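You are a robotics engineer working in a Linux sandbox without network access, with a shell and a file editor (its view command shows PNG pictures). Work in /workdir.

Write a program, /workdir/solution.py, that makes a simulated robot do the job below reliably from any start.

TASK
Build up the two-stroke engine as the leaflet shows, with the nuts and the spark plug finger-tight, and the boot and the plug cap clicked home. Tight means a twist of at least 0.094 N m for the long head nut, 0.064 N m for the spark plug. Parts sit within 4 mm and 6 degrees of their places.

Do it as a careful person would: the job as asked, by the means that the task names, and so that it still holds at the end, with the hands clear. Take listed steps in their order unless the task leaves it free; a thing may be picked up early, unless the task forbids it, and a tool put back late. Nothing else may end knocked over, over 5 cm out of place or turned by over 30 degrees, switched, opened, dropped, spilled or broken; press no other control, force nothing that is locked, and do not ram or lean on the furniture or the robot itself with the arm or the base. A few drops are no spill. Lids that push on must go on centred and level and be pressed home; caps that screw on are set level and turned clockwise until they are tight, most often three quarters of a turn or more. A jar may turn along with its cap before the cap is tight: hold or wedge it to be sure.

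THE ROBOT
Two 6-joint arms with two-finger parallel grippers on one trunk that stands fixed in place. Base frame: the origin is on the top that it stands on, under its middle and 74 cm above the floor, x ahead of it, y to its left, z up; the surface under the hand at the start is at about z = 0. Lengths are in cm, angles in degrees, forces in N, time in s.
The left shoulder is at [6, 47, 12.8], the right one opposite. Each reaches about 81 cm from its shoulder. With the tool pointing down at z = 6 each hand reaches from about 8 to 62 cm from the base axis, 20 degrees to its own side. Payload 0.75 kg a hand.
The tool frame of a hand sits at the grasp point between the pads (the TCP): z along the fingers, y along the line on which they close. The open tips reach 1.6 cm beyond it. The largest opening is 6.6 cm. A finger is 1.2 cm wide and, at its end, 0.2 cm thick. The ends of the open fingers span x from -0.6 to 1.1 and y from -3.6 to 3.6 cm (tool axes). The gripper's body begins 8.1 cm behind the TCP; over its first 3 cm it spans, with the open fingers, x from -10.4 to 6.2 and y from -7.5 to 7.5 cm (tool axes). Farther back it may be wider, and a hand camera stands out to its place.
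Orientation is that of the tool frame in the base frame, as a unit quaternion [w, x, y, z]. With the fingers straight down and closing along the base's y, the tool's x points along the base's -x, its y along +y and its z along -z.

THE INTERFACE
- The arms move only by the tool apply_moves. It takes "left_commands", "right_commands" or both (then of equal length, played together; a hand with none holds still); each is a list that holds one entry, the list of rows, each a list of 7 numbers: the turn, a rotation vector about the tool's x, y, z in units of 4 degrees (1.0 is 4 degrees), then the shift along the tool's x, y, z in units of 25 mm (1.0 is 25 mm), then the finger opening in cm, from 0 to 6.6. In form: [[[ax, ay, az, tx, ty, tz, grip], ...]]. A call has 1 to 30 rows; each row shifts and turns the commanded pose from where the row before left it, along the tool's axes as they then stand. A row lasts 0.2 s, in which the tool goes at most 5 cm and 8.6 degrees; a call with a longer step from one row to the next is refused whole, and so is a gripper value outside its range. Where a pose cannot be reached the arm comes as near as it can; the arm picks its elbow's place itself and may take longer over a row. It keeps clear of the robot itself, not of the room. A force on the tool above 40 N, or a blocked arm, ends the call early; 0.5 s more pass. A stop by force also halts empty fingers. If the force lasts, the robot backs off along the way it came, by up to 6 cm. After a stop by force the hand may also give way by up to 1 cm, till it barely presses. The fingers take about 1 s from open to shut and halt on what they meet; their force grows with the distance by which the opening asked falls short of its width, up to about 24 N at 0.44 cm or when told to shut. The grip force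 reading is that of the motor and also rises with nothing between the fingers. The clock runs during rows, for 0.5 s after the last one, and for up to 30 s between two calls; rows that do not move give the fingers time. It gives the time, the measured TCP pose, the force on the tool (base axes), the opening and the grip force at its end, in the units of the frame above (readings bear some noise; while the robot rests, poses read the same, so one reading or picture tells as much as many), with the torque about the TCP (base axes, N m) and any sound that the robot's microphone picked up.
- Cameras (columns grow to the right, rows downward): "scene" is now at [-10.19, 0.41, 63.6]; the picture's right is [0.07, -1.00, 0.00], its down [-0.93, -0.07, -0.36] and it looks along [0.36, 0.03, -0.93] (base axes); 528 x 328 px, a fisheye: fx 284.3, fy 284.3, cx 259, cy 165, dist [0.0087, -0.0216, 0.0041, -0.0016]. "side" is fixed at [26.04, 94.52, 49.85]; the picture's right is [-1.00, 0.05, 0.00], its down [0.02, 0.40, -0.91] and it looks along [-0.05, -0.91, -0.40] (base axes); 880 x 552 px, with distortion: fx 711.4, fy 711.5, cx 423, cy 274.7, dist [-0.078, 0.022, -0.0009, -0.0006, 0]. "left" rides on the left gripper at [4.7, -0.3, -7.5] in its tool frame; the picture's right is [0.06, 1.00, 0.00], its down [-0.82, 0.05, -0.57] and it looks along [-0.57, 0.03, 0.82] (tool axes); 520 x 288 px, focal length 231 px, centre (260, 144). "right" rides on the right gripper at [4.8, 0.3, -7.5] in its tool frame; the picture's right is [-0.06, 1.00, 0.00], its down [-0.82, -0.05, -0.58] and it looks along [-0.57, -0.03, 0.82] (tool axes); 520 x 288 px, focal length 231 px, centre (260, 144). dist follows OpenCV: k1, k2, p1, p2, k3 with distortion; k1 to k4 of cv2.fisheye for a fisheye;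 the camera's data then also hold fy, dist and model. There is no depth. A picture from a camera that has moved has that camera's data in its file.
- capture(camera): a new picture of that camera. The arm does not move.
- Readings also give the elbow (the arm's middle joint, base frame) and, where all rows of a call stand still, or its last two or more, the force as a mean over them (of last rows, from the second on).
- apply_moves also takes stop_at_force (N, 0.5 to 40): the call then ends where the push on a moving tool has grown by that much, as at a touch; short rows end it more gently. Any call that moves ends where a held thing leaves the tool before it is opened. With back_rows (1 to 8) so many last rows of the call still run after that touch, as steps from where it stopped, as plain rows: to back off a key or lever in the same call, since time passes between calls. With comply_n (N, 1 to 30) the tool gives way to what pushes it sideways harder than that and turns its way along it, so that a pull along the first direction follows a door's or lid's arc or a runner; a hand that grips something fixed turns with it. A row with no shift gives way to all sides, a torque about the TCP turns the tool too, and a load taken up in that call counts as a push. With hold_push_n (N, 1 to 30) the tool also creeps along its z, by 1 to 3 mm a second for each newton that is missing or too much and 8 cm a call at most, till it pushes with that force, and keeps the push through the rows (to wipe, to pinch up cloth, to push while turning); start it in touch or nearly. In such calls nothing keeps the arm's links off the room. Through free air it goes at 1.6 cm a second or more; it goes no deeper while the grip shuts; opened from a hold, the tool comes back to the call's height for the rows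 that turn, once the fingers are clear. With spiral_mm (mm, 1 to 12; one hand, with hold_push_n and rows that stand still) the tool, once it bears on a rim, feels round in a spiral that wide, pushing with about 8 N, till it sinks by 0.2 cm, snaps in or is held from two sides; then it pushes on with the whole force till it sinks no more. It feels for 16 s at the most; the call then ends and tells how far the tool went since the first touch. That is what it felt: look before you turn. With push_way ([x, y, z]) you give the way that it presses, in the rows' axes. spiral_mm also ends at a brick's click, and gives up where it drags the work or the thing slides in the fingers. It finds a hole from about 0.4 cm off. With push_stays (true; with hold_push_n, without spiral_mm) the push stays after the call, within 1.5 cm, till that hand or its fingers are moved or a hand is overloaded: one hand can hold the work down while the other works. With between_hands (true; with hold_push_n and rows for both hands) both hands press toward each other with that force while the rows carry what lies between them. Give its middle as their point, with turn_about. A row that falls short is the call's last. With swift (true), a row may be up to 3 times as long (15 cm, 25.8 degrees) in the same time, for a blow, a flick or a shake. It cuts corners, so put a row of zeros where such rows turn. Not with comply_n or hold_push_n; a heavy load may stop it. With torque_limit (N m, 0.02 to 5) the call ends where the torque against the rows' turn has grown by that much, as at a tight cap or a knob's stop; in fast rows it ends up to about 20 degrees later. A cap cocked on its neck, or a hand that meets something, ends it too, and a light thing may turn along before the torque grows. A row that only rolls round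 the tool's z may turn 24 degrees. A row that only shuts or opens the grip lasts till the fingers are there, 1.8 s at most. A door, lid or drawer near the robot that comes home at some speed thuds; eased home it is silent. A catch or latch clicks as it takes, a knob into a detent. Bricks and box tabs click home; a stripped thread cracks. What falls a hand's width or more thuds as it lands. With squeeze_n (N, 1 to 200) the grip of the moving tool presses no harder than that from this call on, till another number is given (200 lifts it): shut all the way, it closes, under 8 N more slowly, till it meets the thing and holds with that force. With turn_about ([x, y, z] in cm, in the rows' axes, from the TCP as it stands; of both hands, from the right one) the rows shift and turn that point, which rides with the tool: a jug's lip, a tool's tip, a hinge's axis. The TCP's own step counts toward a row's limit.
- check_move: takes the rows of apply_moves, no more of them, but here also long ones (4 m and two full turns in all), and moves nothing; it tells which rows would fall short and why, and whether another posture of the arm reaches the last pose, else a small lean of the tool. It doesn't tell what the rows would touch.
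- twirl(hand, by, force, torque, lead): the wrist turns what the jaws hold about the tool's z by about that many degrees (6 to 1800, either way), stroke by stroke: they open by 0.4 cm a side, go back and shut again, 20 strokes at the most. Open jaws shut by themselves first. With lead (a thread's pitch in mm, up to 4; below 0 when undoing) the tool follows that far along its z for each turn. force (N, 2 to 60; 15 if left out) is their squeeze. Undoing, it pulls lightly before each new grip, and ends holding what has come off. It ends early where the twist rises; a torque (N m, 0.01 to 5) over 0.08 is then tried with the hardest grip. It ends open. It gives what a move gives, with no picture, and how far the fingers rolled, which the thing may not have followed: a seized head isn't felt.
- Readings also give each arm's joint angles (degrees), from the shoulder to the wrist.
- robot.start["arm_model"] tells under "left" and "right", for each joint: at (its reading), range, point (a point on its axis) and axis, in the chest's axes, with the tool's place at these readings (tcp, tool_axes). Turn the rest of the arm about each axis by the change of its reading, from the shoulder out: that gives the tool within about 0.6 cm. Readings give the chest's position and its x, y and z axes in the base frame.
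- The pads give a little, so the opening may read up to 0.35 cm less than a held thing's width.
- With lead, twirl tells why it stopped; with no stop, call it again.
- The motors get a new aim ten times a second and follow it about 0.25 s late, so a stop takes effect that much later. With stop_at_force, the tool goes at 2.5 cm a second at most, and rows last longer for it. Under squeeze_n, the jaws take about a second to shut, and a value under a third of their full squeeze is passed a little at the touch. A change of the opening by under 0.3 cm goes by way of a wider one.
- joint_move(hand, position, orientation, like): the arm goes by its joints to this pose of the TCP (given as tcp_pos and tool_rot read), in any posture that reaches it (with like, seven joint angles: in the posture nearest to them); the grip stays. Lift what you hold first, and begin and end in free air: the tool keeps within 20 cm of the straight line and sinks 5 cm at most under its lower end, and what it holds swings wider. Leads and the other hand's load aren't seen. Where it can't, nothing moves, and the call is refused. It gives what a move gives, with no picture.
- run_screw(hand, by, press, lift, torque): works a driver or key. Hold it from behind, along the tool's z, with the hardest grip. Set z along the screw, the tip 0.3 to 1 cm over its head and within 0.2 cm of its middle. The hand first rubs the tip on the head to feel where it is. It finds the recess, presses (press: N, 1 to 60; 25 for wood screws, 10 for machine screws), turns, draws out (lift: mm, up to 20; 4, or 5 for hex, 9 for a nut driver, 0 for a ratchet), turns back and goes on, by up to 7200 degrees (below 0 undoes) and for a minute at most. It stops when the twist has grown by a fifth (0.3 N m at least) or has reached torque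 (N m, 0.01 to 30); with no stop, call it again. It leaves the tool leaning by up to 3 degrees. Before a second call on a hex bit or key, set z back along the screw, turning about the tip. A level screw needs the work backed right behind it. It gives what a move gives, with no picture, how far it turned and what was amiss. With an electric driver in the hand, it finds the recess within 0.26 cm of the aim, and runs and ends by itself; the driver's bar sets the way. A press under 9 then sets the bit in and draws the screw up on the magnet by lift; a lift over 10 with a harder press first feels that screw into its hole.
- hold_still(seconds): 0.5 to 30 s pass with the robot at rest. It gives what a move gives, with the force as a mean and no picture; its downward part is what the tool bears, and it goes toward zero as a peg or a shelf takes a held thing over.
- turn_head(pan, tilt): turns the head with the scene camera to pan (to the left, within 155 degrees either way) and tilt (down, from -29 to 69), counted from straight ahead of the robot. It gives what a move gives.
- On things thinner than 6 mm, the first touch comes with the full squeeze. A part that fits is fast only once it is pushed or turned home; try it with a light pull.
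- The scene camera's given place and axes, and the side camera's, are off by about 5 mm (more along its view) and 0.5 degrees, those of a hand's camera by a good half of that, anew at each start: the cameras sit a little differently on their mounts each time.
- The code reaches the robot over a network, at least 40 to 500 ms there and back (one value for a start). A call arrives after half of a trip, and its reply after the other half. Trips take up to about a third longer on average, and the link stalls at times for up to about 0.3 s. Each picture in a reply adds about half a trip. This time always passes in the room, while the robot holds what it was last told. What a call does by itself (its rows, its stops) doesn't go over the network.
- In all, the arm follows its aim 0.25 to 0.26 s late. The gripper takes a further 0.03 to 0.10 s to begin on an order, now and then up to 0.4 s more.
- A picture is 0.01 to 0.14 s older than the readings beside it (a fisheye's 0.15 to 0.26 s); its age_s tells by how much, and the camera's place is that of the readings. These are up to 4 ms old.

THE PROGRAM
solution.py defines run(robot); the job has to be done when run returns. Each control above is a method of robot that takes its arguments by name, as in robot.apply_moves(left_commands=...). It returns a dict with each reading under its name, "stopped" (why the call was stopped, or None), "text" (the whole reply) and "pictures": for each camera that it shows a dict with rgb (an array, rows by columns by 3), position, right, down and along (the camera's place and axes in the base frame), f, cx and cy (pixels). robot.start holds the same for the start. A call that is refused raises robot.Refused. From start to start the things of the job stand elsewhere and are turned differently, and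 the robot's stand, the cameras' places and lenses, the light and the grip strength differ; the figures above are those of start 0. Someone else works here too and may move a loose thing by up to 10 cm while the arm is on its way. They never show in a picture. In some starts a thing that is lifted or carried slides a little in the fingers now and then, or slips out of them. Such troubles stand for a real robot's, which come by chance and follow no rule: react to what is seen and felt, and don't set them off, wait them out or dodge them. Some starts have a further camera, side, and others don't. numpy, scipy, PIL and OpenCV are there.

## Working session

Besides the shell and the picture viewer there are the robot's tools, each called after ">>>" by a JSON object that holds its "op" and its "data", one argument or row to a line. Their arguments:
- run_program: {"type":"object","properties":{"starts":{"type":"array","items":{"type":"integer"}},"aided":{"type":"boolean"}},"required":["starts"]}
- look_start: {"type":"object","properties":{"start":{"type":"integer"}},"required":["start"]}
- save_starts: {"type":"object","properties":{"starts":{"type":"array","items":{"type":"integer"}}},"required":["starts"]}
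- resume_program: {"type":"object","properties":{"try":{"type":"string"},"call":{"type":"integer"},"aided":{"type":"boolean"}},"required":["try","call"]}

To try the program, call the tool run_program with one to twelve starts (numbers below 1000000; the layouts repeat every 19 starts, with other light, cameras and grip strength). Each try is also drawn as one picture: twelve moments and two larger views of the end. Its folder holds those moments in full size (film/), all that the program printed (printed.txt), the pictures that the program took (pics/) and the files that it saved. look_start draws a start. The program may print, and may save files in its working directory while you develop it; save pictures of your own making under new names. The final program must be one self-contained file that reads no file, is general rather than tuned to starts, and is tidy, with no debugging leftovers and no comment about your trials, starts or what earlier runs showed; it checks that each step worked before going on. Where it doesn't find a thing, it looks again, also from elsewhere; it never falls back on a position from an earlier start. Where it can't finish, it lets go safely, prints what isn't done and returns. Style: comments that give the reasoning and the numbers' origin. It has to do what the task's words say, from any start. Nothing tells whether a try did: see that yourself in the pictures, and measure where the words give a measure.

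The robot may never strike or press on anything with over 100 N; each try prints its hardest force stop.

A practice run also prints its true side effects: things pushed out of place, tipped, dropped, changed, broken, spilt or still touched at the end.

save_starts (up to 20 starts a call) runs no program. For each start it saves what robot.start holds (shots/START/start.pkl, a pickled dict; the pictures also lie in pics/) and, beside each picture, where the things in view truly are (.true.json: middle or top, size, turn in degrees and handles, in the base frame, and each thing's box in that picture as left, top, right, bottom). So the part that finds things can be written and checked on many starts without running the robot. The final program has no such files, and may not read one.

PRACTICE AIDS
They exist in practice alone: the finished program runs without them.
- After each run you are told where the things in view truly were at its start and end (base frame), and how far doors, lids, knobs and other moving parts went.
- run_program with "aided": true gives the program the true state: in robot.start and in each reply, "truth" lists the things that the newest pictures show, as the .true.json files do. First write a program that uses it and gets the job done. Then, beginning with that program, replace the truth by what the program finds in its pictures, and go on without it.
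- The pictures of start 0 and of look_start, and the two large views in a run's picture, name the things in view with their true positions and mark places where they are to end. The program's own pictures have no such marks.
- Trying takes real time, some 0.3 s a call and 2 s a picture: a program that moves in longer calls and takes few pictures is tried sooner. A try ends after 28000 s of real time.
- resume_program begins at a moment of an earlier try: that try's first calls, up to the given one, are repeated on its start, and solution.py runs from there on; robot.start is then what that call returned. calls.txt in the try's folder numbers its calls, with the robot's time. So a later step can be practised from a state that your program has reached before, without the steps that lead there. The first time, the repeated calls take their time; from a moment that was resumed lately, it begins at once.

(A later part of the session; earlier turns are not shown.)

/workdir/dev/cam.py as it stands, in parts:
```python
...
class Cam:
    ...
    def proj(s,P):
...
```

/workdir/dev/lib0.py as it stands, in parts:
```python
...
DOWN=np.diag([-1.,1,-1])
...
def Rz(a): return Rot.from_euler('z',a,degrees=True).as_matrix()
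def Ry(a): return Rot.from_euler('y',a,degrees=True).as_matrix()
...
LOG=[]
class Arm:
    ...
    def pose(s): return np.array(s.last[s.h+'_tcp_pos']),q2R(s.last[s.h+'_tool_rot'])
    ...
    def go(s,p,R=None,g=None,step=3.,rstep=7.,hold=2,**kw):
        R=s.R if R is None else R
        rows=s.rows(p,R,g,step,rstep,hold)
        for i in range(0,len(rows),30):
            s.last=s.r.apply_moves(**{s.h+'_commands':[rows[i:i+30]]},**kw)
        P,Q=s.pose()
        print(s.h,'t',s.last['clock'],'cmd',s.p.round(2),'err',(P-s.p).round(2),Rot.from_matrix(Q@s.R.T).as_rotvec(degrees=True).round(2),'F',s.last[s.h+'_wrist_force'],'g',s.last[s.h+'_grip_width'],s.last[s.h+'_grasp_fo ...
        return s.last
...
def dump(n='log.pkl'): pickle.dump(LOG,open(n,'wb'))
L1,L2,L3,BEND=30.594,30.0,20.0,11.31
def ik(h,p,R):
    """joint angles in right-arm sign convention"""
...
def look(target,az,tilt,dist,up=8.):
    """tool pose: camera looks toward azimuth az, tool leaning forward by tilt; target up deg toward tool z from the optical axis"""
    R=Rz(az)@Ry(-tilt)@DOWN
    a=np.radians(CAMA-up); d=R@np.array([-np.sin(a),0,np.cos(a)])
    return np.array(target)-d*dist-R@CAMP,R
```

```bash
cd /workdir; cat >> dev/lib0.py <<'E'
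def fk(h,q):
    sh=np.array([6,47. if h=='left' else -47.,12.8]); A=Rz(q[0])
    e=sh+A@Ry(q[1]+BEND)[:,2]*L1; F=A@Ry(q[1]+q[2]); w=e+F[:,2]*L2
    R=F@Rz(q[3])@Ry(q[4])@Rz(q[5])
    return w+R[:,2]*L3,R,e,w
def spheres(h,q,g=6.6):
    p,R,e,w=fk(h,q); S=[]
    for s in(-1,1):
        for z,r,o in((1.0,.7,.1),(0,.8,.3),(-1.5,1.1,.6),(-3.5,1.6,1),(-6,2.2,1.5)): S.append([0.2,s*(g/2+o),z,r])
    for y in(-6,-3,0,3,6): S+= [[0,y,-10,2.8]]
    S+=[[4.7,0,-9,2.],[-5,0,-11,2.5],[-8.5,0,-10.5,2.6],[0,0,-14,4],[0,0,-18,4]]
    S=np.array(S); P=p+S[:,:3]@R.T; r=S[:,3]
    t=np.linspace(0,1,7)[:,None]
    return np.vstack([P,e+(w-e)*t]),np.r_[r,[3.5]*7]
BOX=[]
def addbox(c,size,R=np.eye(3)): BOX.append((np.array(c,float),np.array(size,float)/2,R))
def clear(h,q,g=6.6):
    P,r=spheres(h,q,g); d=(P[:,2]-0.9-r).min()
    for c,hs,R in BOX:
        a=np.abs((P-c)@R)-hs; d=min(d,(np.linalg.norm(np.maximum(a,0),axis=1)+np.minimum(a.max(1),0)-r).min())
    return d
def world(truth,eng):
    BOX.clear(); e=np.array([*eng,0.])
    for t in truth:
        if t['name']=='crankcase': continue
        z0,z1=t['foot_top_z']; s=t['size'] if t['tilt']<30 else [max(t['size'])]*3
        addbox([*t['centre'][:2],z1/2],[s[0],s[1],z1],Rz(t['yaw']))
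    addbox(e+[0,0,11.05],[5,5.6,22.1]); addbox(e+[-.8,0,5.5],[10,9,11]); addbox(e+[0,0,4.4],[7,22,8.8])
    addbox(e+[29.5,-3.5,11],[32,45,2],Ry(-52)); addbox([-5,0,32],[6,6,66],Ry(-9)); addbox([0,0,3],[10,10,6]); addbox(e+[55,0,50],[10,300,200])
    for y in(-47,47): addbox([6,y,6],[16,16,14])
def segok(h,a,b,m):
    n=int(np.abs(a-b).max()/3)+2
    return all(clear(h,a+(b-a)*t)>m for t in np.linspace(0,1,n))
def plan(h,a,b,m=1.5):
    m=min(m,clear(h,a)-.3,clear(h,b)-.3)
    if segok(h,a,b,m): return [b]
    rng=np.random.default_rng(0)
    def lift(q,dz):
        p,R,_,_=fk(h,q); r=ik(h,p+[0,0,dz],R)
        if r is None: r=q+[0,-dz*1.5,dz*.5,0,0,0]
        return r
    for dz in(5,10,15,20):
        c,d=lift(a,dz),lift(b,dz)
        if segok(h,a,c,m) and segok(h,d,b,m) and segok(h,c,d,m): return [c,d,b]
    for i in range(300):
        c=(a+b)/2+rng.normal(size=6)*[15,25,25,15,20,20]
        if -100<c[1]<65 and 15<c[2]<170 and 10<c[4]<124 and abs(c[5])<174 and segok(h,a,c,m) and segok(h,c,b,m): return [c,b]
def travel(s,p,R,g=None):
    b=ik(s.h,p,R)
    if b is None: print('no ik',p); return False
    if clear(s.h,b)<1.: print('blocked',p,clear(s.h,b)); return False
    a=ik(s.h,s.p,s.R); path=plan(s.h,a,b)
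    if path is None: print('no path'); return False
    rows=[]
    for b in path:
        n=int(np.abs(a-b).max()/3)+1
        pts=[fk(s.h,a+(b-a)*t)[:2] for t in np.linspace(0,1,n+1)]
        i=0
        while i<n:
            j=i+1
            while j<n and np.linalg.norm(pts[j+1][0]-pts[i][0])<4 and Rot.from_matrix(pts[i][1].T@pts[j+1][1]).magnitude()<np.radians(8): j+=1
            rows+=s.rows(*pts[j],g,4.5,8.4,0); i=j
        a=b
    rows+=[[0]*6+[s.g]]*2
    for i in range(0,len(rows),30):
        s.last=s.r.apply_moves(**{s.h+'_commands':[rows[i:i+30]]})
        if s.last['stopped']: print('STOP',s.last['stopped']); s.p,s.R=s.pose(); return False
    P,Q=s.pose()
    if np.linalg.norm(P-s.p)>2.5: print('LOST',P,s.p); s.p,s.R=s.pose()
    return True
Arm.travel=travel
def shot(s,tag=''):
    r=s.r.capture(camera=s.h)
    LOG.append(dict(tag=tag,hand=s.h,pic=r['pictures'][s.h],truth=r.get('truth'),read={k:v for k,v in s.last.items() if k not in('pictures','truth','text')},cmd=(s.p.copy(),s.R.copy(),s.g)))
Arm.shot=shot
E
cat > dev/e2.py <<'E'
def views():
    V=[]
    def add(h,tag,t,L):
        for az,tilt,dist in L: V.append((h,tag,t,az,tilt,dist))
    add('left','green',(13.5,31.5,2),[(-60,-25,14),(0,0,13),(-110,10,13),(-60,30,14)])
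    add('left','copper',(25,31.5,2),[(-20,-25,14),(-90,0,14),(0,20,13),(60,0,14)])
    add('left','barrel',(26,19.7,5),[(-50,-30,19),(-90,15,18),(0,10,17),(-40,30,17),(60,-15,18),(180,-20,18)])
    add('left','reed',(4.4,19.1,2.5),[(-90,-30,15),(-90,25,14),(-140,20,14),(-60,10,14)])
    add('left','holder',(13.5,22,2),[(-90,0,15)])
    add('left','boot',(36.4,16.2,1.6),[(0,-25,16),(-90,-10,17),(-45,-15,17)])
    add('left','pocket',(19.5,10,8.5),[(-90,0,15),(-90,30,15),(-50,20,15),(-120,20,15),(90,-35,19)])
    add('left','deck',(19.5,1.5,14),[(-90,40,20),(-60,30,20),(-120,30,20),(-70,0,25),(110,-35,25)])
    add('left','stud',(19.5,1.5,21),[(-90,45,15),(-60,20,15),(110,-35,16)])
    add('right','deck',(19.5,1.5,14),[(90,40,20),(60,30,20),(120,30,20),(70,0,25),(-110,-35,25),(30,0,25),(170,0,25)])
    add('right','stud',(19.5,1.5,21),[(90,45,15),(60,20,15)])
    add('right','gen',(19.5,-7,5),[(90,20,18),(40,10,20),(140,10,20)])
    add('right','washer',(12,-21,2),[(90,-25,13),(60,10,12.5),(20,0,12.5),(120,25,13)])
    add('right','head',(33.9,-17.1,2.2),[(0,-20,17),(90,-10,17),(45,0,17),(-60,-25,17)])
    add('right','plug',(27.5,-22,4.3),[(45,0,14),(90,25,14),(0,15,14),(45,-30,16)])
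    add('right','ring',(25,-26,2),[(45,-20,14)])
    add('right','cap',(24.9,-40.3,2.7),[(20,0,14),(90,10,14),(20,-30,15)])
    add('right','nut',(32.3,-33.6,2.1),[(20,-30,13),(90,10,12.5),(45,20,12.5)])
    add('right','far',(25,-20,0),[(45,-15,35),(90,-15,35)])
    return V
def run(robot):
    A={h:Arm(robot,h) for h in('left','right')}
    world(robot.start['truth'],(19.5,1.5))
    A['right'].go(A['right'].p+[0,0,.3]); A['right'].travel([25,-45,30],DOWN)
    prev='left'
    for h,tag,t,az,tilt,dist in views():
        if h!=prev: A['left'].travel([28,45,30],DOWN); prev=h
        p,R=look(t,az,tilt,dist)
        print(tag,az,tilt,dist)
        if A[h].travel(p,R): A[h].shot(f'{tag} {az} {tilt} {dist}')
    dump()
E
cat dev/lib0.py dev/e2.py > solution.py; cat > dev/t.py <<'E'
exec(open('solution.py').read())
import json
world(json.load(open('shots/0/pics/000_scene.true.json'))['things'],(19.5,1.5))
for h,tag,t,az,tilt,dist in views():
    p,R=look(t,az,tilt,dist); q=ik(h,p,R)
    if q is None or clear(h,q)<1: print(h,tag,az,tilt,dist,p.round(1),None if q is None else clear(h,q).round(1))
E
python3 dev/t.py
```

```text
left green 0 0 13 [12.4 31.5  6.1] 0.5
left green -110 10 13 [14.1 33.2  5.8] 0.4
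left green -60 30 14 [11.6 34.8  5.5] -4.0
left copper -20 -25 14 [25.6 31.3  7.2] 1.0
left boot 0 -25 16 [37.  16.2  8.8] -1.4
left pocket -90 0 15 [19.5 12.  14.4] 0.2
right deck 170 0 25 [26.   0.4 28.8] None
```

```bash
cd /workdir; sed -i "s/(0,0,13),(-110,10,13),(-60,30,14)/(-20,0,14.5),(-110,10,14.5),(-80,30,15)/; s/(-20,-25,14)/(-20,-25,15)/; s/\[(-90,0,15),(-90,30,15)/[(-90,0,17),(-90,30,15)/; s/(170,0,25)/(150,0,25)/" dev/e2.py; cat dev/lib0.py dev/e2.py > solution.py; python3 dev/t.py
```

```text
left green -20 0 14.5 [11.8 32.1  7.4] 0.1
left green -110 10 14.5 [14.4 34.1  7. ] -0.1
left green -80 30 15 [12.7 36.1  6.1] -3.5
left boot 0 -25 16 [37.  16.2  8.8] -1.4
right deck 150 0 25 [25.2 -1.8 28.8] None
```

>>> {"op": "run_program", "data": {
  "starts": [0],
  "aided": true
}}

```text
start 0: the program ran to its end; ended at 295 s after 138 calls; force stops 0; side effects: none; picture: runs/004_start0/film.png
truly, at the start (base frame, cm): green base gasket middle [13.5, 31.5, 2.0], turned -90.0 degrees; finned cylinder barrel middle [26.0, 19.7, 4.2], turned -90.0 degrees; copper head gasket middle [25.0, 31.5, 2.0], turned -90.0 degrees; cylinder head middle [33.9, -17.1, 2.2], turned 92.0 degrees; thick head washer middle [12.0, -21.0, 2.0], turned -90.0 degrees; thick head washer middle [12.0, -26.0, 2.0], turned -90.0 degrees; thick head washer middle [12.0, -31.0, 2.0], turned -90.0 degrees; reed valve block middle [4.4, 19.1, 2.4], turned -33.0 degrees; long head nut middle [29.7, -5.3, 2.1], turned -34.0 degrees; long head nut middle [32.3, -33.6, 2.1], turned -28.0 degrees; long head nut middle [32.3, 1.4, 2.1], turned 21.0 degrees; long head nut middle [29.8, -45.0, 1.2], turned -26.0 degrees; spark plug middle [27.5, -22.0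, 4.3], turned -5.0 degrees; red plug cap middle [24.9, -40.3, 2.7], turned -144.0 degrees; rubber inlet boot middle [36.4, 16.2, 1.6], turned 97.0 degrees; crankcase middle [19.5, 1.5, 11.5], turned -90.0 degrees
truly, at the end (base frame, cm): green base gasket middle [13.5, 31.5, 2.0], turned -90.0 degrees; finned cylinder barrel middle [26.0, 19.7, 4.2], turned -90.0 degrees; copper head gasket middle [25.0, 31.5, 2.0], turned -90.0 degrees; cylinder head middle [33.9, -17.1, 2.2], turned 92.0 degrees; thick head washer middle [12.0, -16.0, 2.0], turned -90.0 degrees; thick head washer middle [12.0, -21.0, 2.0], turned -90.0 degrees; thick head washer middle [12.0, -26.0, 2.0], turned -90.0 degrees; thick head washer middle [12.0, -31.0, 2.0], turned -90.0 degrees; reed valve block middle [4.4, 19.1, 2.4], turned -33.0 degrees; long head nut middle [29.7, -5.3, 2.1], turned -34.0 degrees; long head nut middle [32.3, -33.6, 2.1], turned -28.0 degrees; long head nut middle [32.3, 1.4, 2.1], turned 21.0 degrees; long head nut middle [29.8, -45.0, 1.2], turned -26.0 degrees; spark plug middle [27.5, -22.0, 4.3], turned -5.0 degrees; red plug cap middle [24.9, -40.3, 2.7], turned -144.0 degrees; rubber inlet boot middle [36.4, 16.2, 1.6], turned 97.0 degrees
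truly, parts that move: door lever turns from 0 (shut) to 40 (open) degrees: -0 at the start, -0 to -0 on the way, -0 at the end
right t 1.3 cmd [ 27.99 -21.64  31.87] err [-0.1  -0.13 -0.05] [-0.23  0.11  0.  ] F [-5.4, -6.2, -5.8] g 6.59 0.0 None []
green -60 -25 14
green -20 0 14.5
blocked [11.79887136 32.11916019  7.43106418] 0.14192474497170338
green -110 10 14.5
blocked [14.43231104 34.06150352  7.03419824] -0.0673389885865534
green -80 30 15
blocked [12.68347847 36.1307237   6.07133889] -3.484432479106891
copper -20 -25 15
copper -90 0 14
copper 0 20 13
copper 60 0 14
barrel -50 -30 19
barrel -90 15 18
barrel 0 10 17
barrel -40 30 17
barrel 60 -15 18
barrel 180 -20 18
reed -90 -30 15
reed -90 25 14
reed -140 20 14
reed -60 10 14
holder -90 0 15
boot 0 -25 16
blocked [37.00484217 16.2         8.78645831] -1.430638462882733
boot -90 -10 17
boot -45 -15 17
pocket -90 0 17
pocket -90 30 15
pocket -50 20 15
pocket -120 20 15
pocket 90 -35 19
deck -90 40 20
deck -60 30 20
deck -120 30 20
deck -70 0 25
deck 110 -35 25
stud -90 45 15
stud -60 20 15
stud 110 -35 16
deck 90 40 20
deck 60 30 20
deck 120 30 20
deck 70 0 25
deck -110 -35 25
deck 30 0 25
deck 150 0 25
no ik [25.18187813 -1.78043387 28.79493824]
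stud 90 45 15
stud 60 20 15
gen 90 20 18
gen 40 10 20
gen 140 10 20
washer 90 -25 13
washer 60 10 12.5
washer 20 0 12.5
washer 120 25 13
head 0 -20 17
head 90 -10 17
head 45 0 17
head -60 -25 17
plug 45 0 14
plug 90 25 14
plug 0 15 14
plug 45 -30 16
ring 45 -20 14
cap 20 0 14
cap 90 10 14
cap 20 -30 15
nut 20 -30 13
nut 90 10 12.5
nut 45 20 12.5
far 45 -15 35
far 90 -15 35
```

```bash
cd /workdir; cat > dev/sheet.py <<'E'
import sys,pickle,cv2,numpy as np
# sheet.py log.pkl i,j,k  scale cols x0 y0 x1 y1
L=pickle.load(open(sys.argv[1],'rb')); idx=[]
for t in sys.argv[2].split(','):
    if '-' in t: a,b=t.split('-'); idx+=list(range(int(a),int(b)+1))
    else: idx.append(int(t))
sc=float(sys.argv[3]); cols=int(sys.argv[4]); x0,y0,x1,y1=map(int,sys.argv[5:9]) if len(sys.argv)>5 else (0,0,520,288)
ims=[]
for i in idx:
    im=L[i]['pic']['rgb'][y0:y1,x0:x1,::-1]
    im=(255*(im/255.)**0.75).astype(np.uint8)
    im=np.ascontiguousarray(cv2.resize(im[::-1,::-1],None,fx=sc,fy=sc,interpolation=cv2.INTER_CUBIC))
    cv2.putText(im,f"{i} {L[i]['tag']}",(5,18),0,.55,(0,255,255),1); ims.append(im)
while len(ims)%cols: ims.append(ims[0]*0)
cv2.imwrite('dev/v.png',np.vstack([np.hstack(ims[i:i+cols]) for i in range(0,len(ims),cols)]))
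E
python3 dev/sheet.py runs/004_start0/log.pkl 0-11 1.9 4 140 0 380 220
```

```text
(no output)
```

View /workdir/dev/v.png

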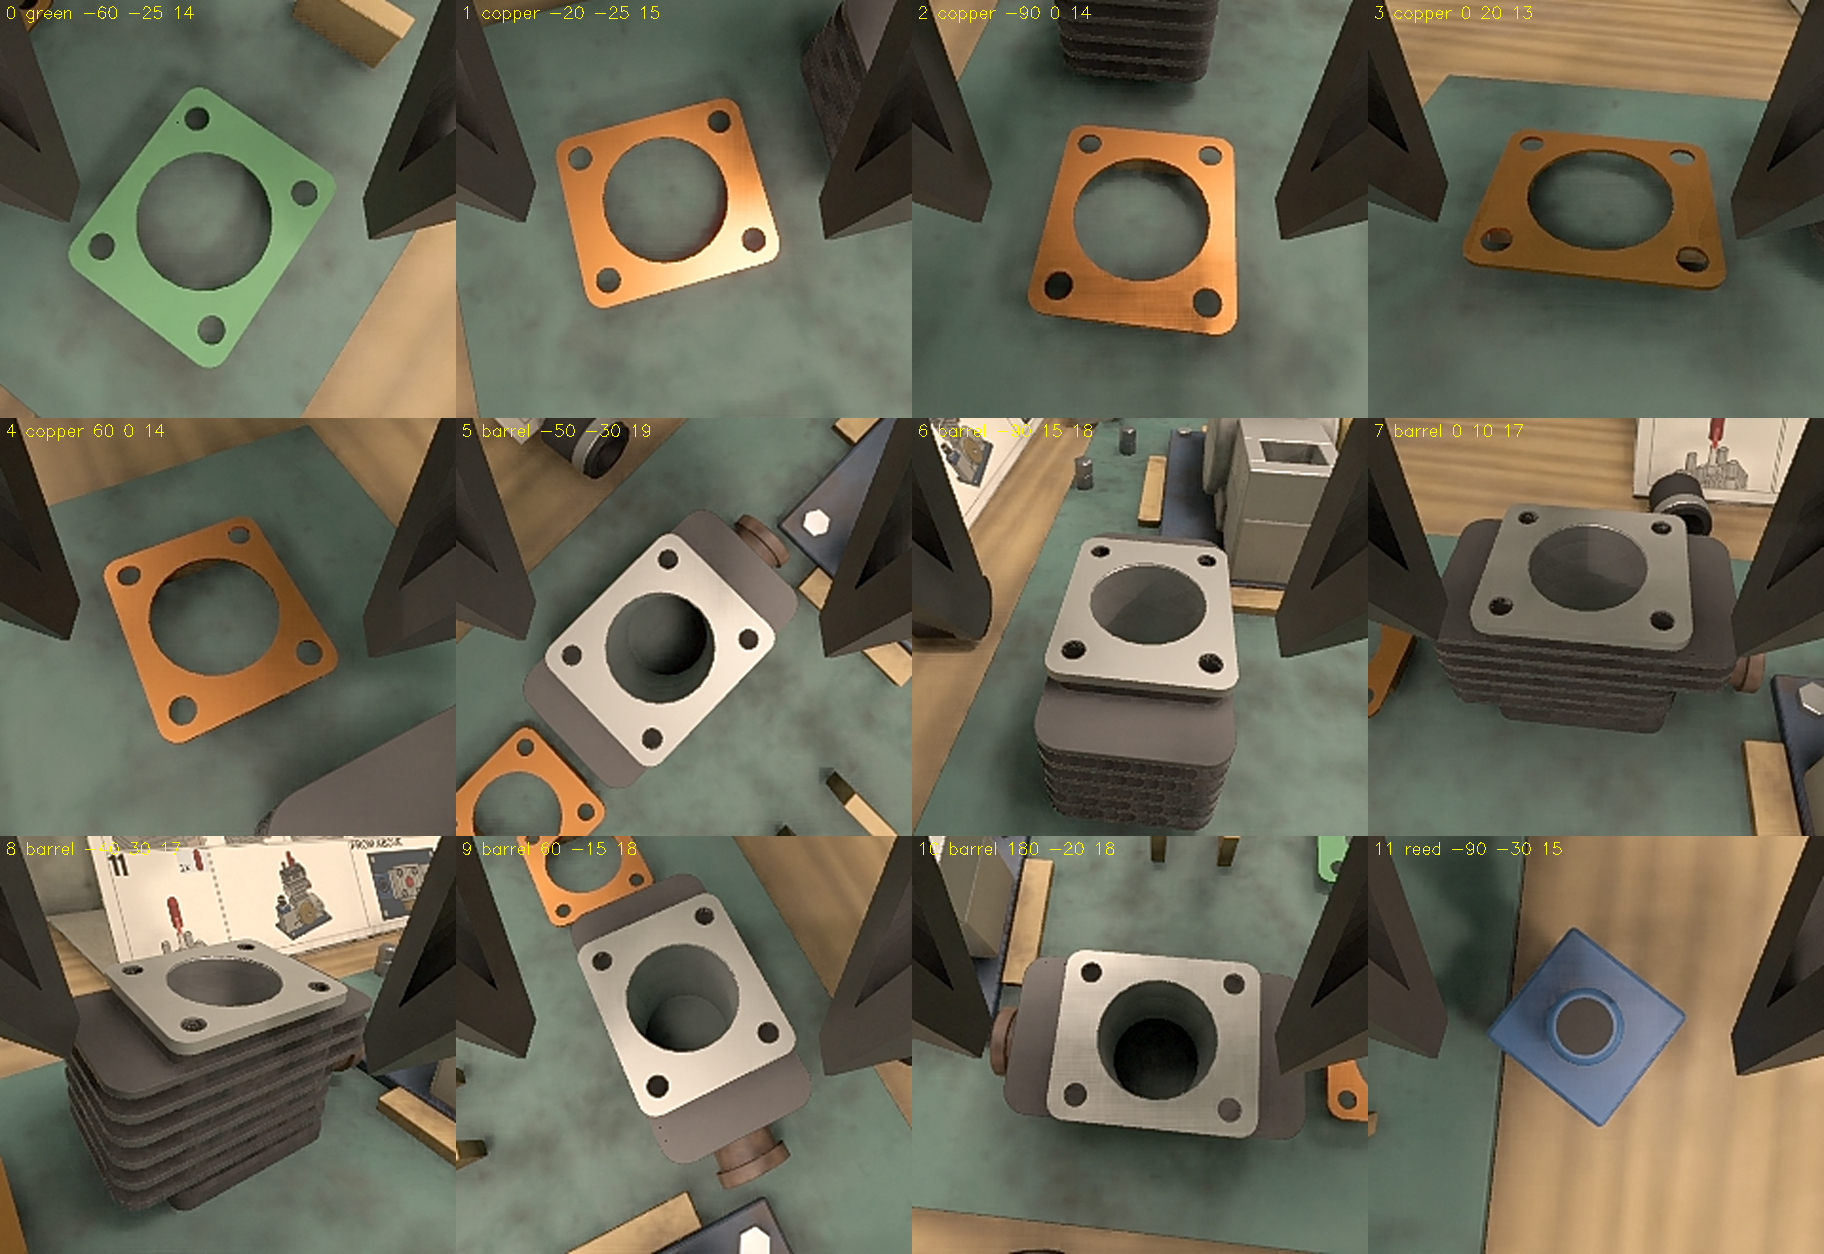

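```bash
cd /workdir; python3 dev/sheet.py runs/004_start0/log.pkl 12,13,14,16,17,18,19,22,42,43,44,45,50,51,52,53,55,56,58,59 3.0 5 200 55 320 175
```

```text
(no output)
```

View /workdir/dev/v.png

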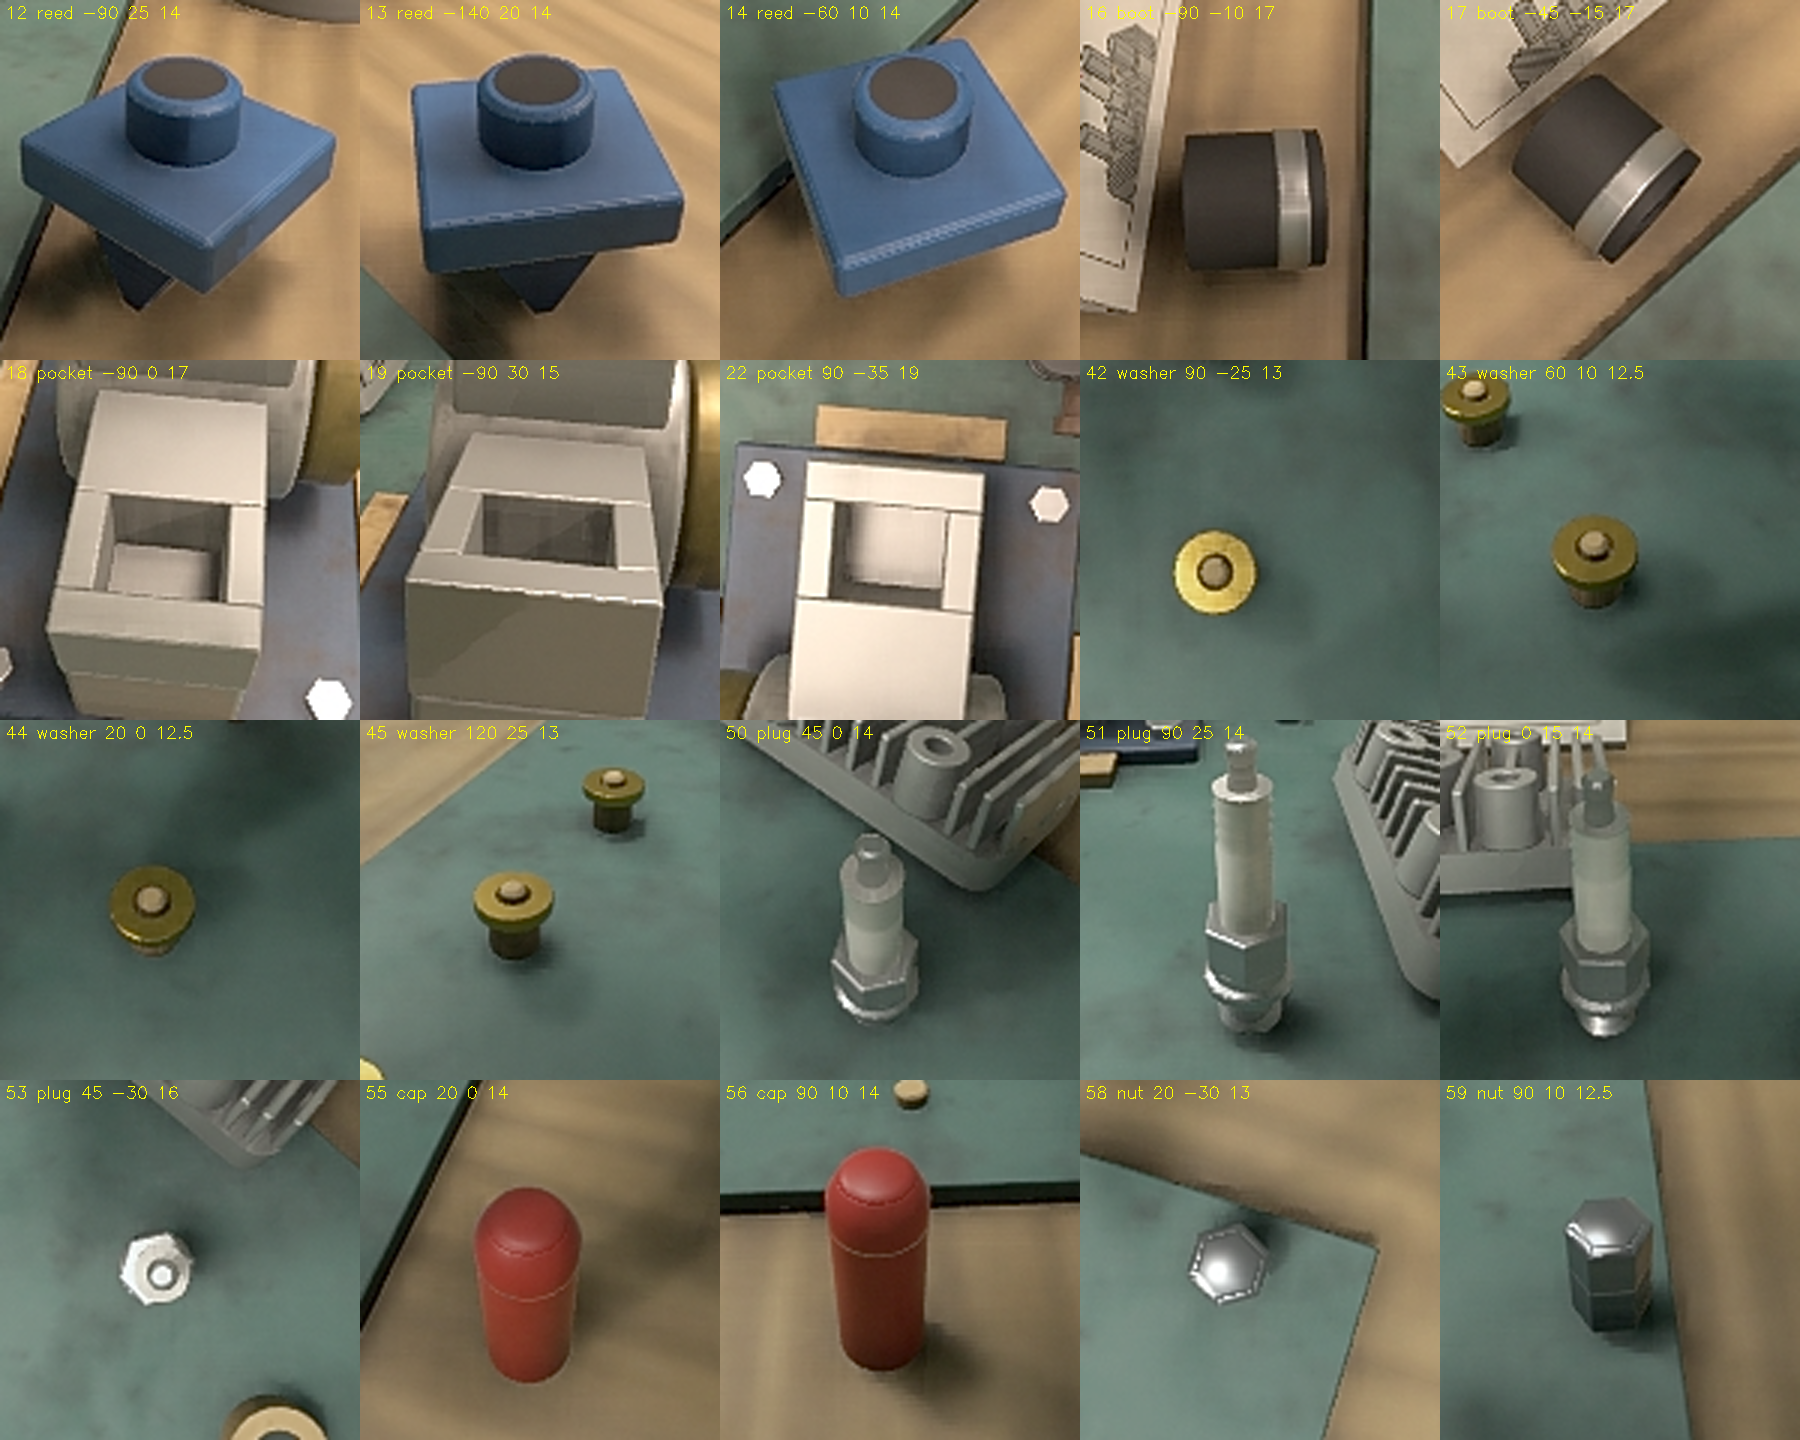

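```bash
cd /workdir; python3 dev/sheet.py runs/004_start0/log.pkl 46,47,48,49,23,24,26,27,28,29,30,31 2.1 4 150 0 370 220
```

```text
(no output)
```

View /workdir/dev/v.png

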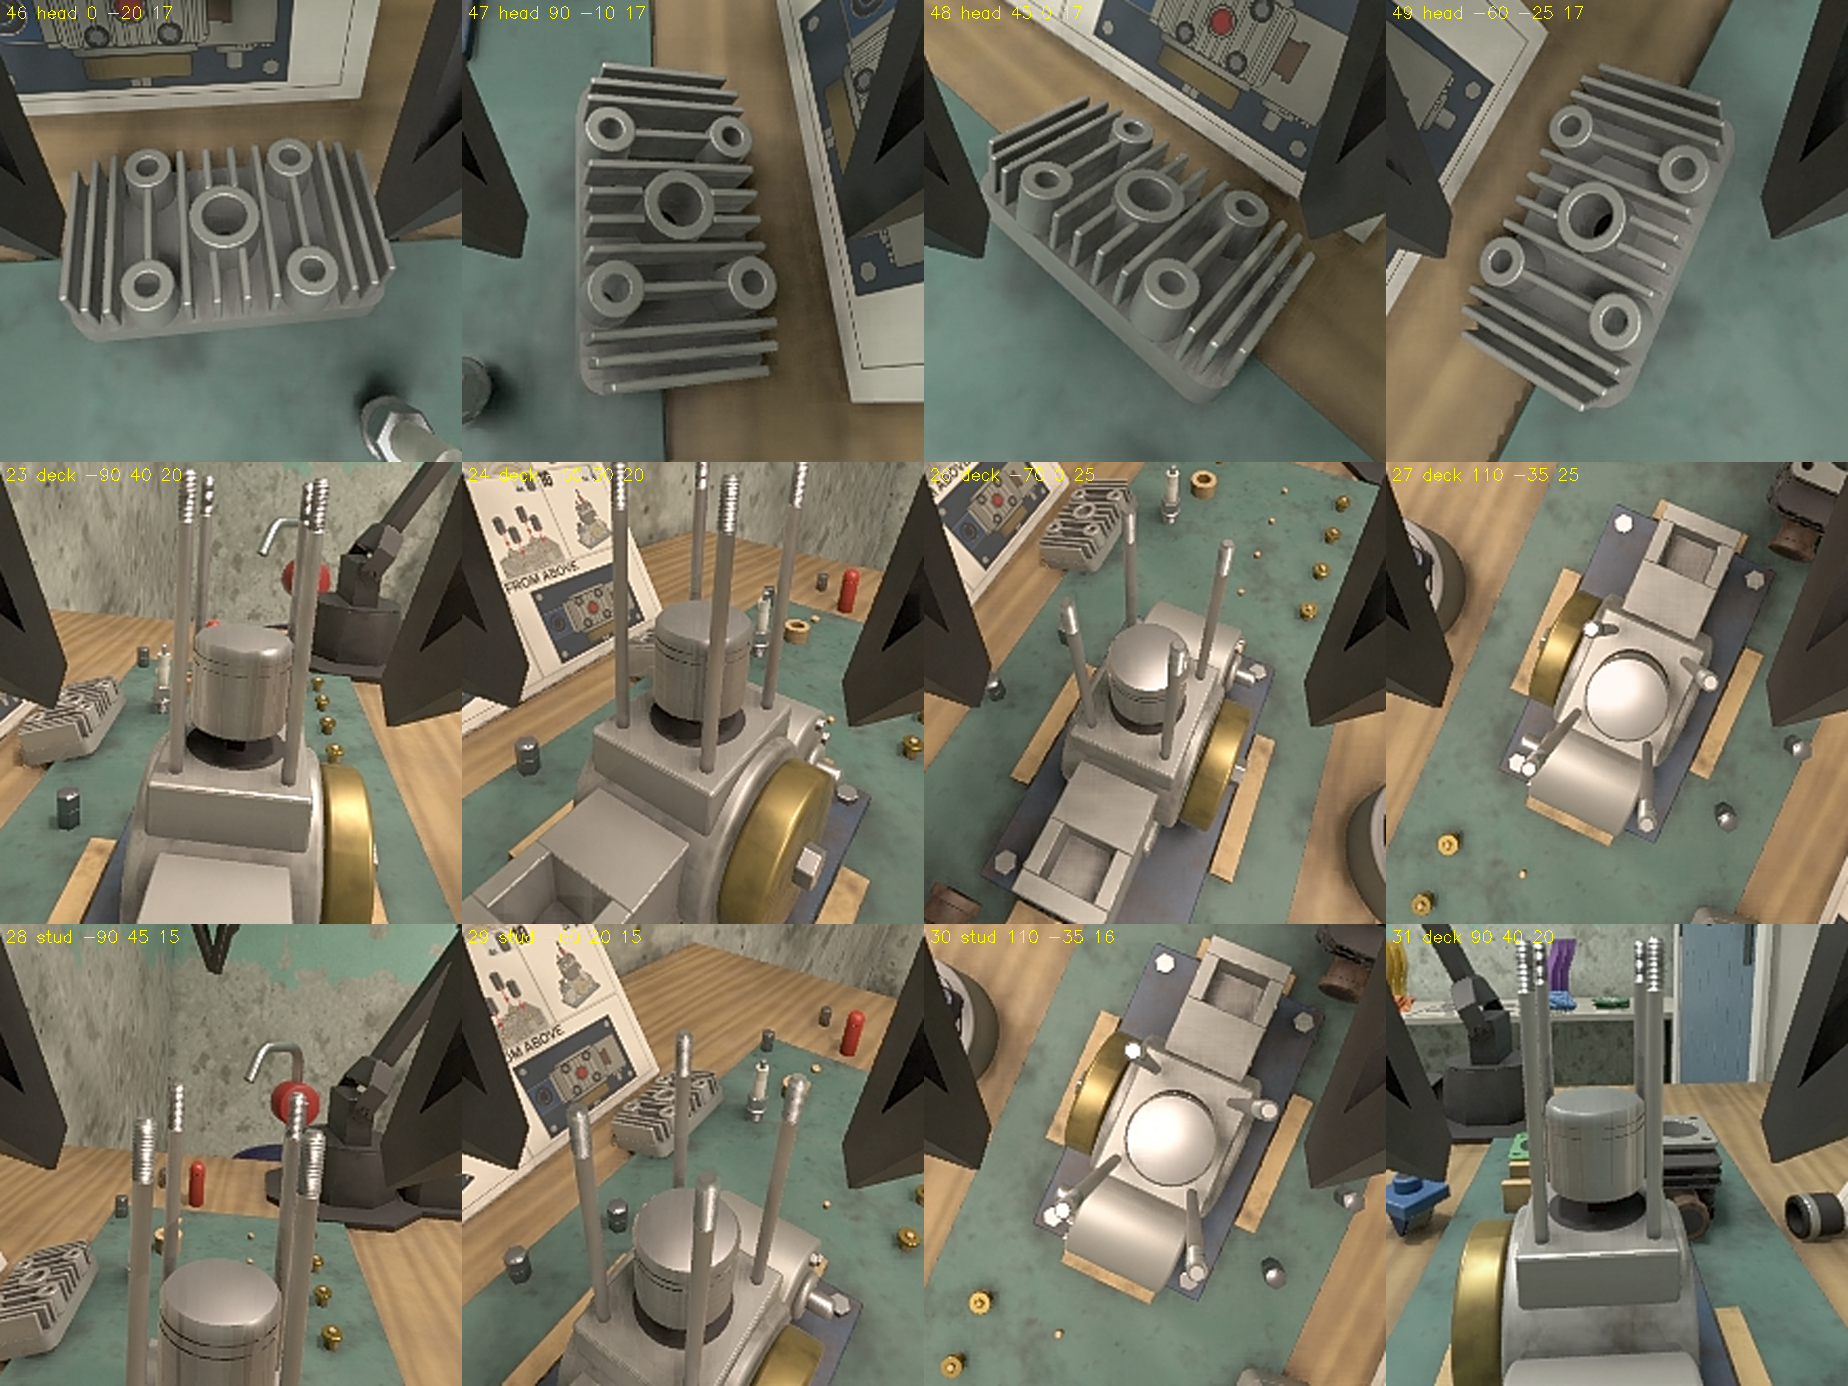

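```bash
mkdir -p /workdir/src; cd /workdir; cat > src/a_geometry.py <<'E'
import itertools

import cv2
import numpy as np
from scipy.spatial import ConvexHull
from scipy.spatial.transform import Rotation

# ======================================================================================
# Poses. A pose is a 4 x 4 matrix; lengths are in cm and angles in degrees throughout.
# ======================================================================================

X, Y, Z = np.eye(3)


def unit(v):
    return v / np.maximum(np.linalg.norm(v, axis=-1, keepdims=True), 1e-12)


def turn(rotvec):
    """The rotation matrix of a rotation vector in degrees."""
    return cv2.Rodrigues(np.radians(np.asarray(rotvec, float)))[0]


def rotvec(R):
    return np.degrees(Rotation.from_matrix(R[:3, :3]).as_rotvec())


def pose(p=(0, 0, 0), R=None):
    T = np.eye(4)
    T[:3, 3] = p
    if R is not None:
        T[:3, :3] = R
    return T


def inv(T):
    return pose(-T[:3, :3].T @ T[:3, 3], T[:3, :3].T)


def place(T, points):
    return np.asarray(points, float) @ T[:3, :3].T + T[:3, 3]


def nudged(T, d):
    """T shifted by d[:3] and turned about its own origin by d[3:], both in the outer axes."""
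    return pose(T[:3, 3] + d[:3], turn(d[3:]) @ T[:3, :3])


def offset(T, T0):
    """The d for which nudged(T0, d) is T."""
    return np.r_[T[:3, 3] - T0[:3, 3], rotvec(T[:3, :3] @ T0[:3, :3].T)]


def angle(a, b):
    return np.degrees(np.arccos(np.clip(unit(a) @ unit(b), -1, 1)))


def swing(a, b):
    """The shortest rotation that takes the direction a to b."""
    return turn(unit(np.cross(a, b)) * angle(a, b))


# ======================================================================================
# Shapes. Every thing is a set of convex solids, some with bores along the thing's z.
# ======================================================================================

class Solid:
    """The convex hull of some points. bores are (x, y, radius); paint names the colour."""

    def __init__(self, points, paint, bores=(), edged=True):
        self.hull = hull = ConvexHull(points)
        self.points = np.asarray(points, float)[hull.vertices]
        self.paint, self.bores, self.edged = paint, bores, edged
        self.planes = np.unique(hull.equations.round(5), axis=0)
        self.low, self.high = self.points.min(0), self.points.max(0)

    def edges(self, step):
        """Rows of point, direction, the two faces' normals and length along every edge."""
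        hull, rows = self.hull, []
        for i, j in itertools.product(range(len(hull.simplices)), range(3)):
            other = hull.neighbors[i, j]
            n1, n2 = hull.equations[i, :3], hull.equations[other, :3]
            if other < i or n1 @ n2 > 0.9999:
                continue
            a, b = hull.points[np.delete(hull.simplices[i], j)]
            length = np.linalg.norm(b - a)
            count = int(np.ceil(length / step))
            rows += [[*(a + (b - a) * (k + 0.5) / count), *(b - a) / length, *n1, *n2, length / count]
                     for k in range(count)]
        for x, y, r in self.bores:
            count = max(16, int(2 * np.pi * r / step))
            for (z, n), a in itertools.product(((self.low[2], -1), (self.high[2], 1)),
                                               np.arange(count) * 2 * np.pi / count):
                c, s = np.cos(a), np.sin(a)
                rows.append([x + r * c, y + r * s, z, -s, c, 0, 0, 0, n, -c, -s, 0, 2 * np.pi * r / count])
        return np.array(rows)

    def entry(self, eye, rays):
        """How far along each ray, in units of its length, it enters the solid (inf: never)."""
        with np.errstate(divide="ignore", invalid="ignore"):
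            a, b = (self.low - eye) / rays, (self.high - eye) / rays
            near = np.nonzero(np.minimum(a, b).max(1) <= np.maximum(a, b).min(1))[0]
            result = np.full(len(rays), np.inf)
            if not len(near):
                return result
            slope = rays[near] @ self.planes[:, :3].T
            t = -(self.planes[:, :3] @ eye + self.planes[:, 3]) / slope
        enter = np.where(slope < 0, t, 0).max(1)
        leave = np.where(slope >= 0, t, np.inf).min(1)
        for x, y, r in self.bores:
            o, d = eye[:2] - (x, y), rays[near, :2]
            a, b = (d * d).sum(1) + 1e-12, d @ o
            root = np.sqrt(np.maximum(b * b - a * (o @ o - r * r), 0))
            enter = np.where((enter > (-b - root) / a) & (enter < (root - b) / a), (root - b) / a, enter)
        result[near] = np.where(enter < leave, enter, np.inf)
        return result


def ring(r, sides=24, x=0, y=0, phase=0):
    a = np.arange(sides) * 2 * np.pi / sides + np.radians(phase)
    return np.c_[x + r * np.cos(a), y + r * np.sin(a)]


def prism(outline, z0, z1, paint, **more):
    return Solid([(x, y, z) for x, y in outline for z in (z0, z1)], paint, **more)


def box(x0, x1, y0, y1, z0, z1, paint, **more):
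    return prism([(x0, y0), (x1, y0), (x1, y1), (x0, y1)], z0, z1, paint, **more)


def plate(width, length, corner, z0, z1, paint, **more):
    """A plate about the z axis, width along x and length along y, with round corners."""
    arc = ring(corner, 20)[:6] + (width / 2 - corner, length / 2 - corner)
    return prism([p * s for p in arc for s in ((1, 1), (1, -1), (-1, 1), (-1, -1))], z0, z1, paint, **more)


def lathe(profile, paint, at=(0, 0), sides=24, axis=2, phase=0, **more):
    """A turned solid from (radius, height) pairs; with axis 0 it lies along x, at (y, z)."""
    points = np.array([(x, y, h) for r, h in profile for x, y in ring(r, sides, *at, phase)])
    return Solid(points if axis == 2 else points[:, [2, 0, 1]], paint, **more)


def rod(r, h0, h1, paint, at=(0, 0), **more):
    return lathe([(r, h0), (r, h1)], paint, at, **more)


class Shape:
    """Solids in one frame, with their edges sampled every step cm."""

    def __init__(self, solids, step=0.25):
        self.solids = solids
        parts = [s.edges(step) if s.edged else np.zeros((0, 13)) for s in solids]
        rows = np.vstack(parts)
        self.owner = np.repeat(np.arange(len(parts)), [len(p) for p in parts])
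        self.edge, self.tangent, self.n1, self.n2 = (rows[:, i:i + 3] for i in (0, 3, 6, 9))
        self.length = rows[:, 12]
        # Faces that meet at over 37 degrees show a crease; flatter edges show only as an outline.
        self.crease = (self.n1 * self.n2).sum(1) < 0.8
        self.points = np.vstack([s.points for s in solids])
        self.low, self.high = self.points.min(0), self.points.max(0)

    def facing(self, eye):
        """The numbers of the edge samples that can show from eye (in the shape's frame)."""
        a, b = ((eye - self.edge) * self.n1).sum(1) > 0, ((eye - self.edge) * self.n2).sum(1) > 0
        return np.nonzero((a != b) | (self.crease & a))[0]

    def entry(self, eye, rays):
        """The distance to the first solid on each ray, and that solid's number."""
        depth, which = np.full(len(rays), np.inf), np.zeros(len(rays), int)
        with np.errstate(divide="ignore", invalid="ignore"):
            a, b = (self.low - eye) / rays, (self.high - eye) / rays
        near = np.nonzero(np.minimum(a, b).max(1) <= np.maximum(a, b).min(1))[0]
        if len(near):
            each = np.array([s.entry(eye, rays[near]) for s in self.solids])
            depth[near], which[near] = each.min(0), each.argmin(0)
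        return depth, which
E
cat > dev/model0.py <<'E'
STUDS=[(x,y) for x in(-2.1,2.1) for y in(-2.4,2.4)]
def crankcase():
    S={}
    S['plate']=box(-6.5,6.5,-11,11,.9,1.5,'navy')
    S['deck']=box(-2.9,2.9,-3.3,3.3,9,11.2,'alu')
    S['case']=rod(4.5,-3.6,3.6,'alu',(0,6),axis=0,sides=32)
    S['fly']=rod(3.7,-5.5,-3.9,'brass',(0,6),axis=0,sides=32)
    S['gear']=rod(2.9,-3.3,3.3,'alu',(-7.2,4.5),axis=0,sides=32)
    S['in_far']=box(-2.3,2.3,3.5,7.1,1.5,8.7,'alu')
    S['in_near']=box(-2.3,2.3,9.6,10.5,1.5,8.7,'alu')
    S['in_a']=box(-2.3,-1.5,7.1,9.6,1.5,8.7,'alu')
    S['in_b']=box(1.5,2.3,7.1,9.6,1.5,8.7,'alu')
    S['piston']=rod(1.8,12,15.7,'alu',sides=32)
    for i,s in enumerate(STUDS): S[f'stud{i}']=rod(.3,11.2,22.1,'steel',s,sides=16)
    return S
def bench():
    S={}
    S['mat']=box(-12,15,-37.5,37.5,0,.9,'mat')
    S['stopf']=box(-7.9,-6.7,-5,5,.9,1.4,'wood'); S['stopb']=box(6.7,7.9,-5,5,.9,1.4,'wood')
    S['stopl']=box(-3.2,3.2,11.2,12.4,.9,1.4,'wood'); S['stopr']=box(-3.2,3.2,-12.4,-11.2,.9,1.4,'wood')
    for i in range(4): S[f'w{i}']=rod(.75,1.8,2.1,'brass',(-7.5,-17.5-5*i))
    S['green']=Solid(plate(5.8,7,.6,1.9,2.1,'green').points+(-6,30,0),'green',bores=[(-6,30,1.95)]+[(x-6,y+30,.38) for x,y in STUDS])
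    S['copper']=Solid(plate(5.8,6.6,.6,1.9,2.1,'green').points+(5.5,30,0),'copper',bores=[(5.5,30,1.95)]+[(x+5.5,y+30,.38) for x,y in STUDS])
    return S
E
cat > dev/t.py <<'E'
exec(open('src/a_geometry.py').read()); exec(open('dev/model0.py').read())
import sys,pickle,time; sys.path.insert(0,'dev')
from cam import *
L=pickle.load(open('runs/004_start0/log.pkl','rb'))
t=time.time(); sh=Shape(list(crankcase().values())+list(bench().values())); print(time.time()-t,len(sh.edge))
E0=np.array([19.5,1.5,0]); ims=[]
for i in (0,22,26,27,34,35):
    c=Cam(L[i]['pic']); t=time.time(); eye=c.p-E0; k=sh.facing(eye); P=sh.edge[k]; k=((P-eye)@c.R[:,2]>2); P=P[k]
    d,_=sh.entry(eye,P-eye); P=P[d>0.995]; print(time.time()-t,len(P))
    im=cv2.resize(L[i]['pic']['rgb'][:,:,::-1],None,fx=1.8,fy=1.8)
    for u,v in (c.proj(P+E0)+.5)*1.8-.5: cv2.circle(im,(int(u),int(v)),1,(255,0,255),-1)
    ims.append(im)
cv2.imwrite('dev/v.png',np.vstack([np.hstack(ims[i:i+2]) for i in(0,2,4)]))
E
python3 dev/t.py
```

```text
0.19592070579528809 11412
0.0371854305267334 3111
0.0408627986907959 3134
0.04194331169128418 3653
0.030614852905273438 3330
0.035927772521972656 3547
0.03744387626647949 3394
```

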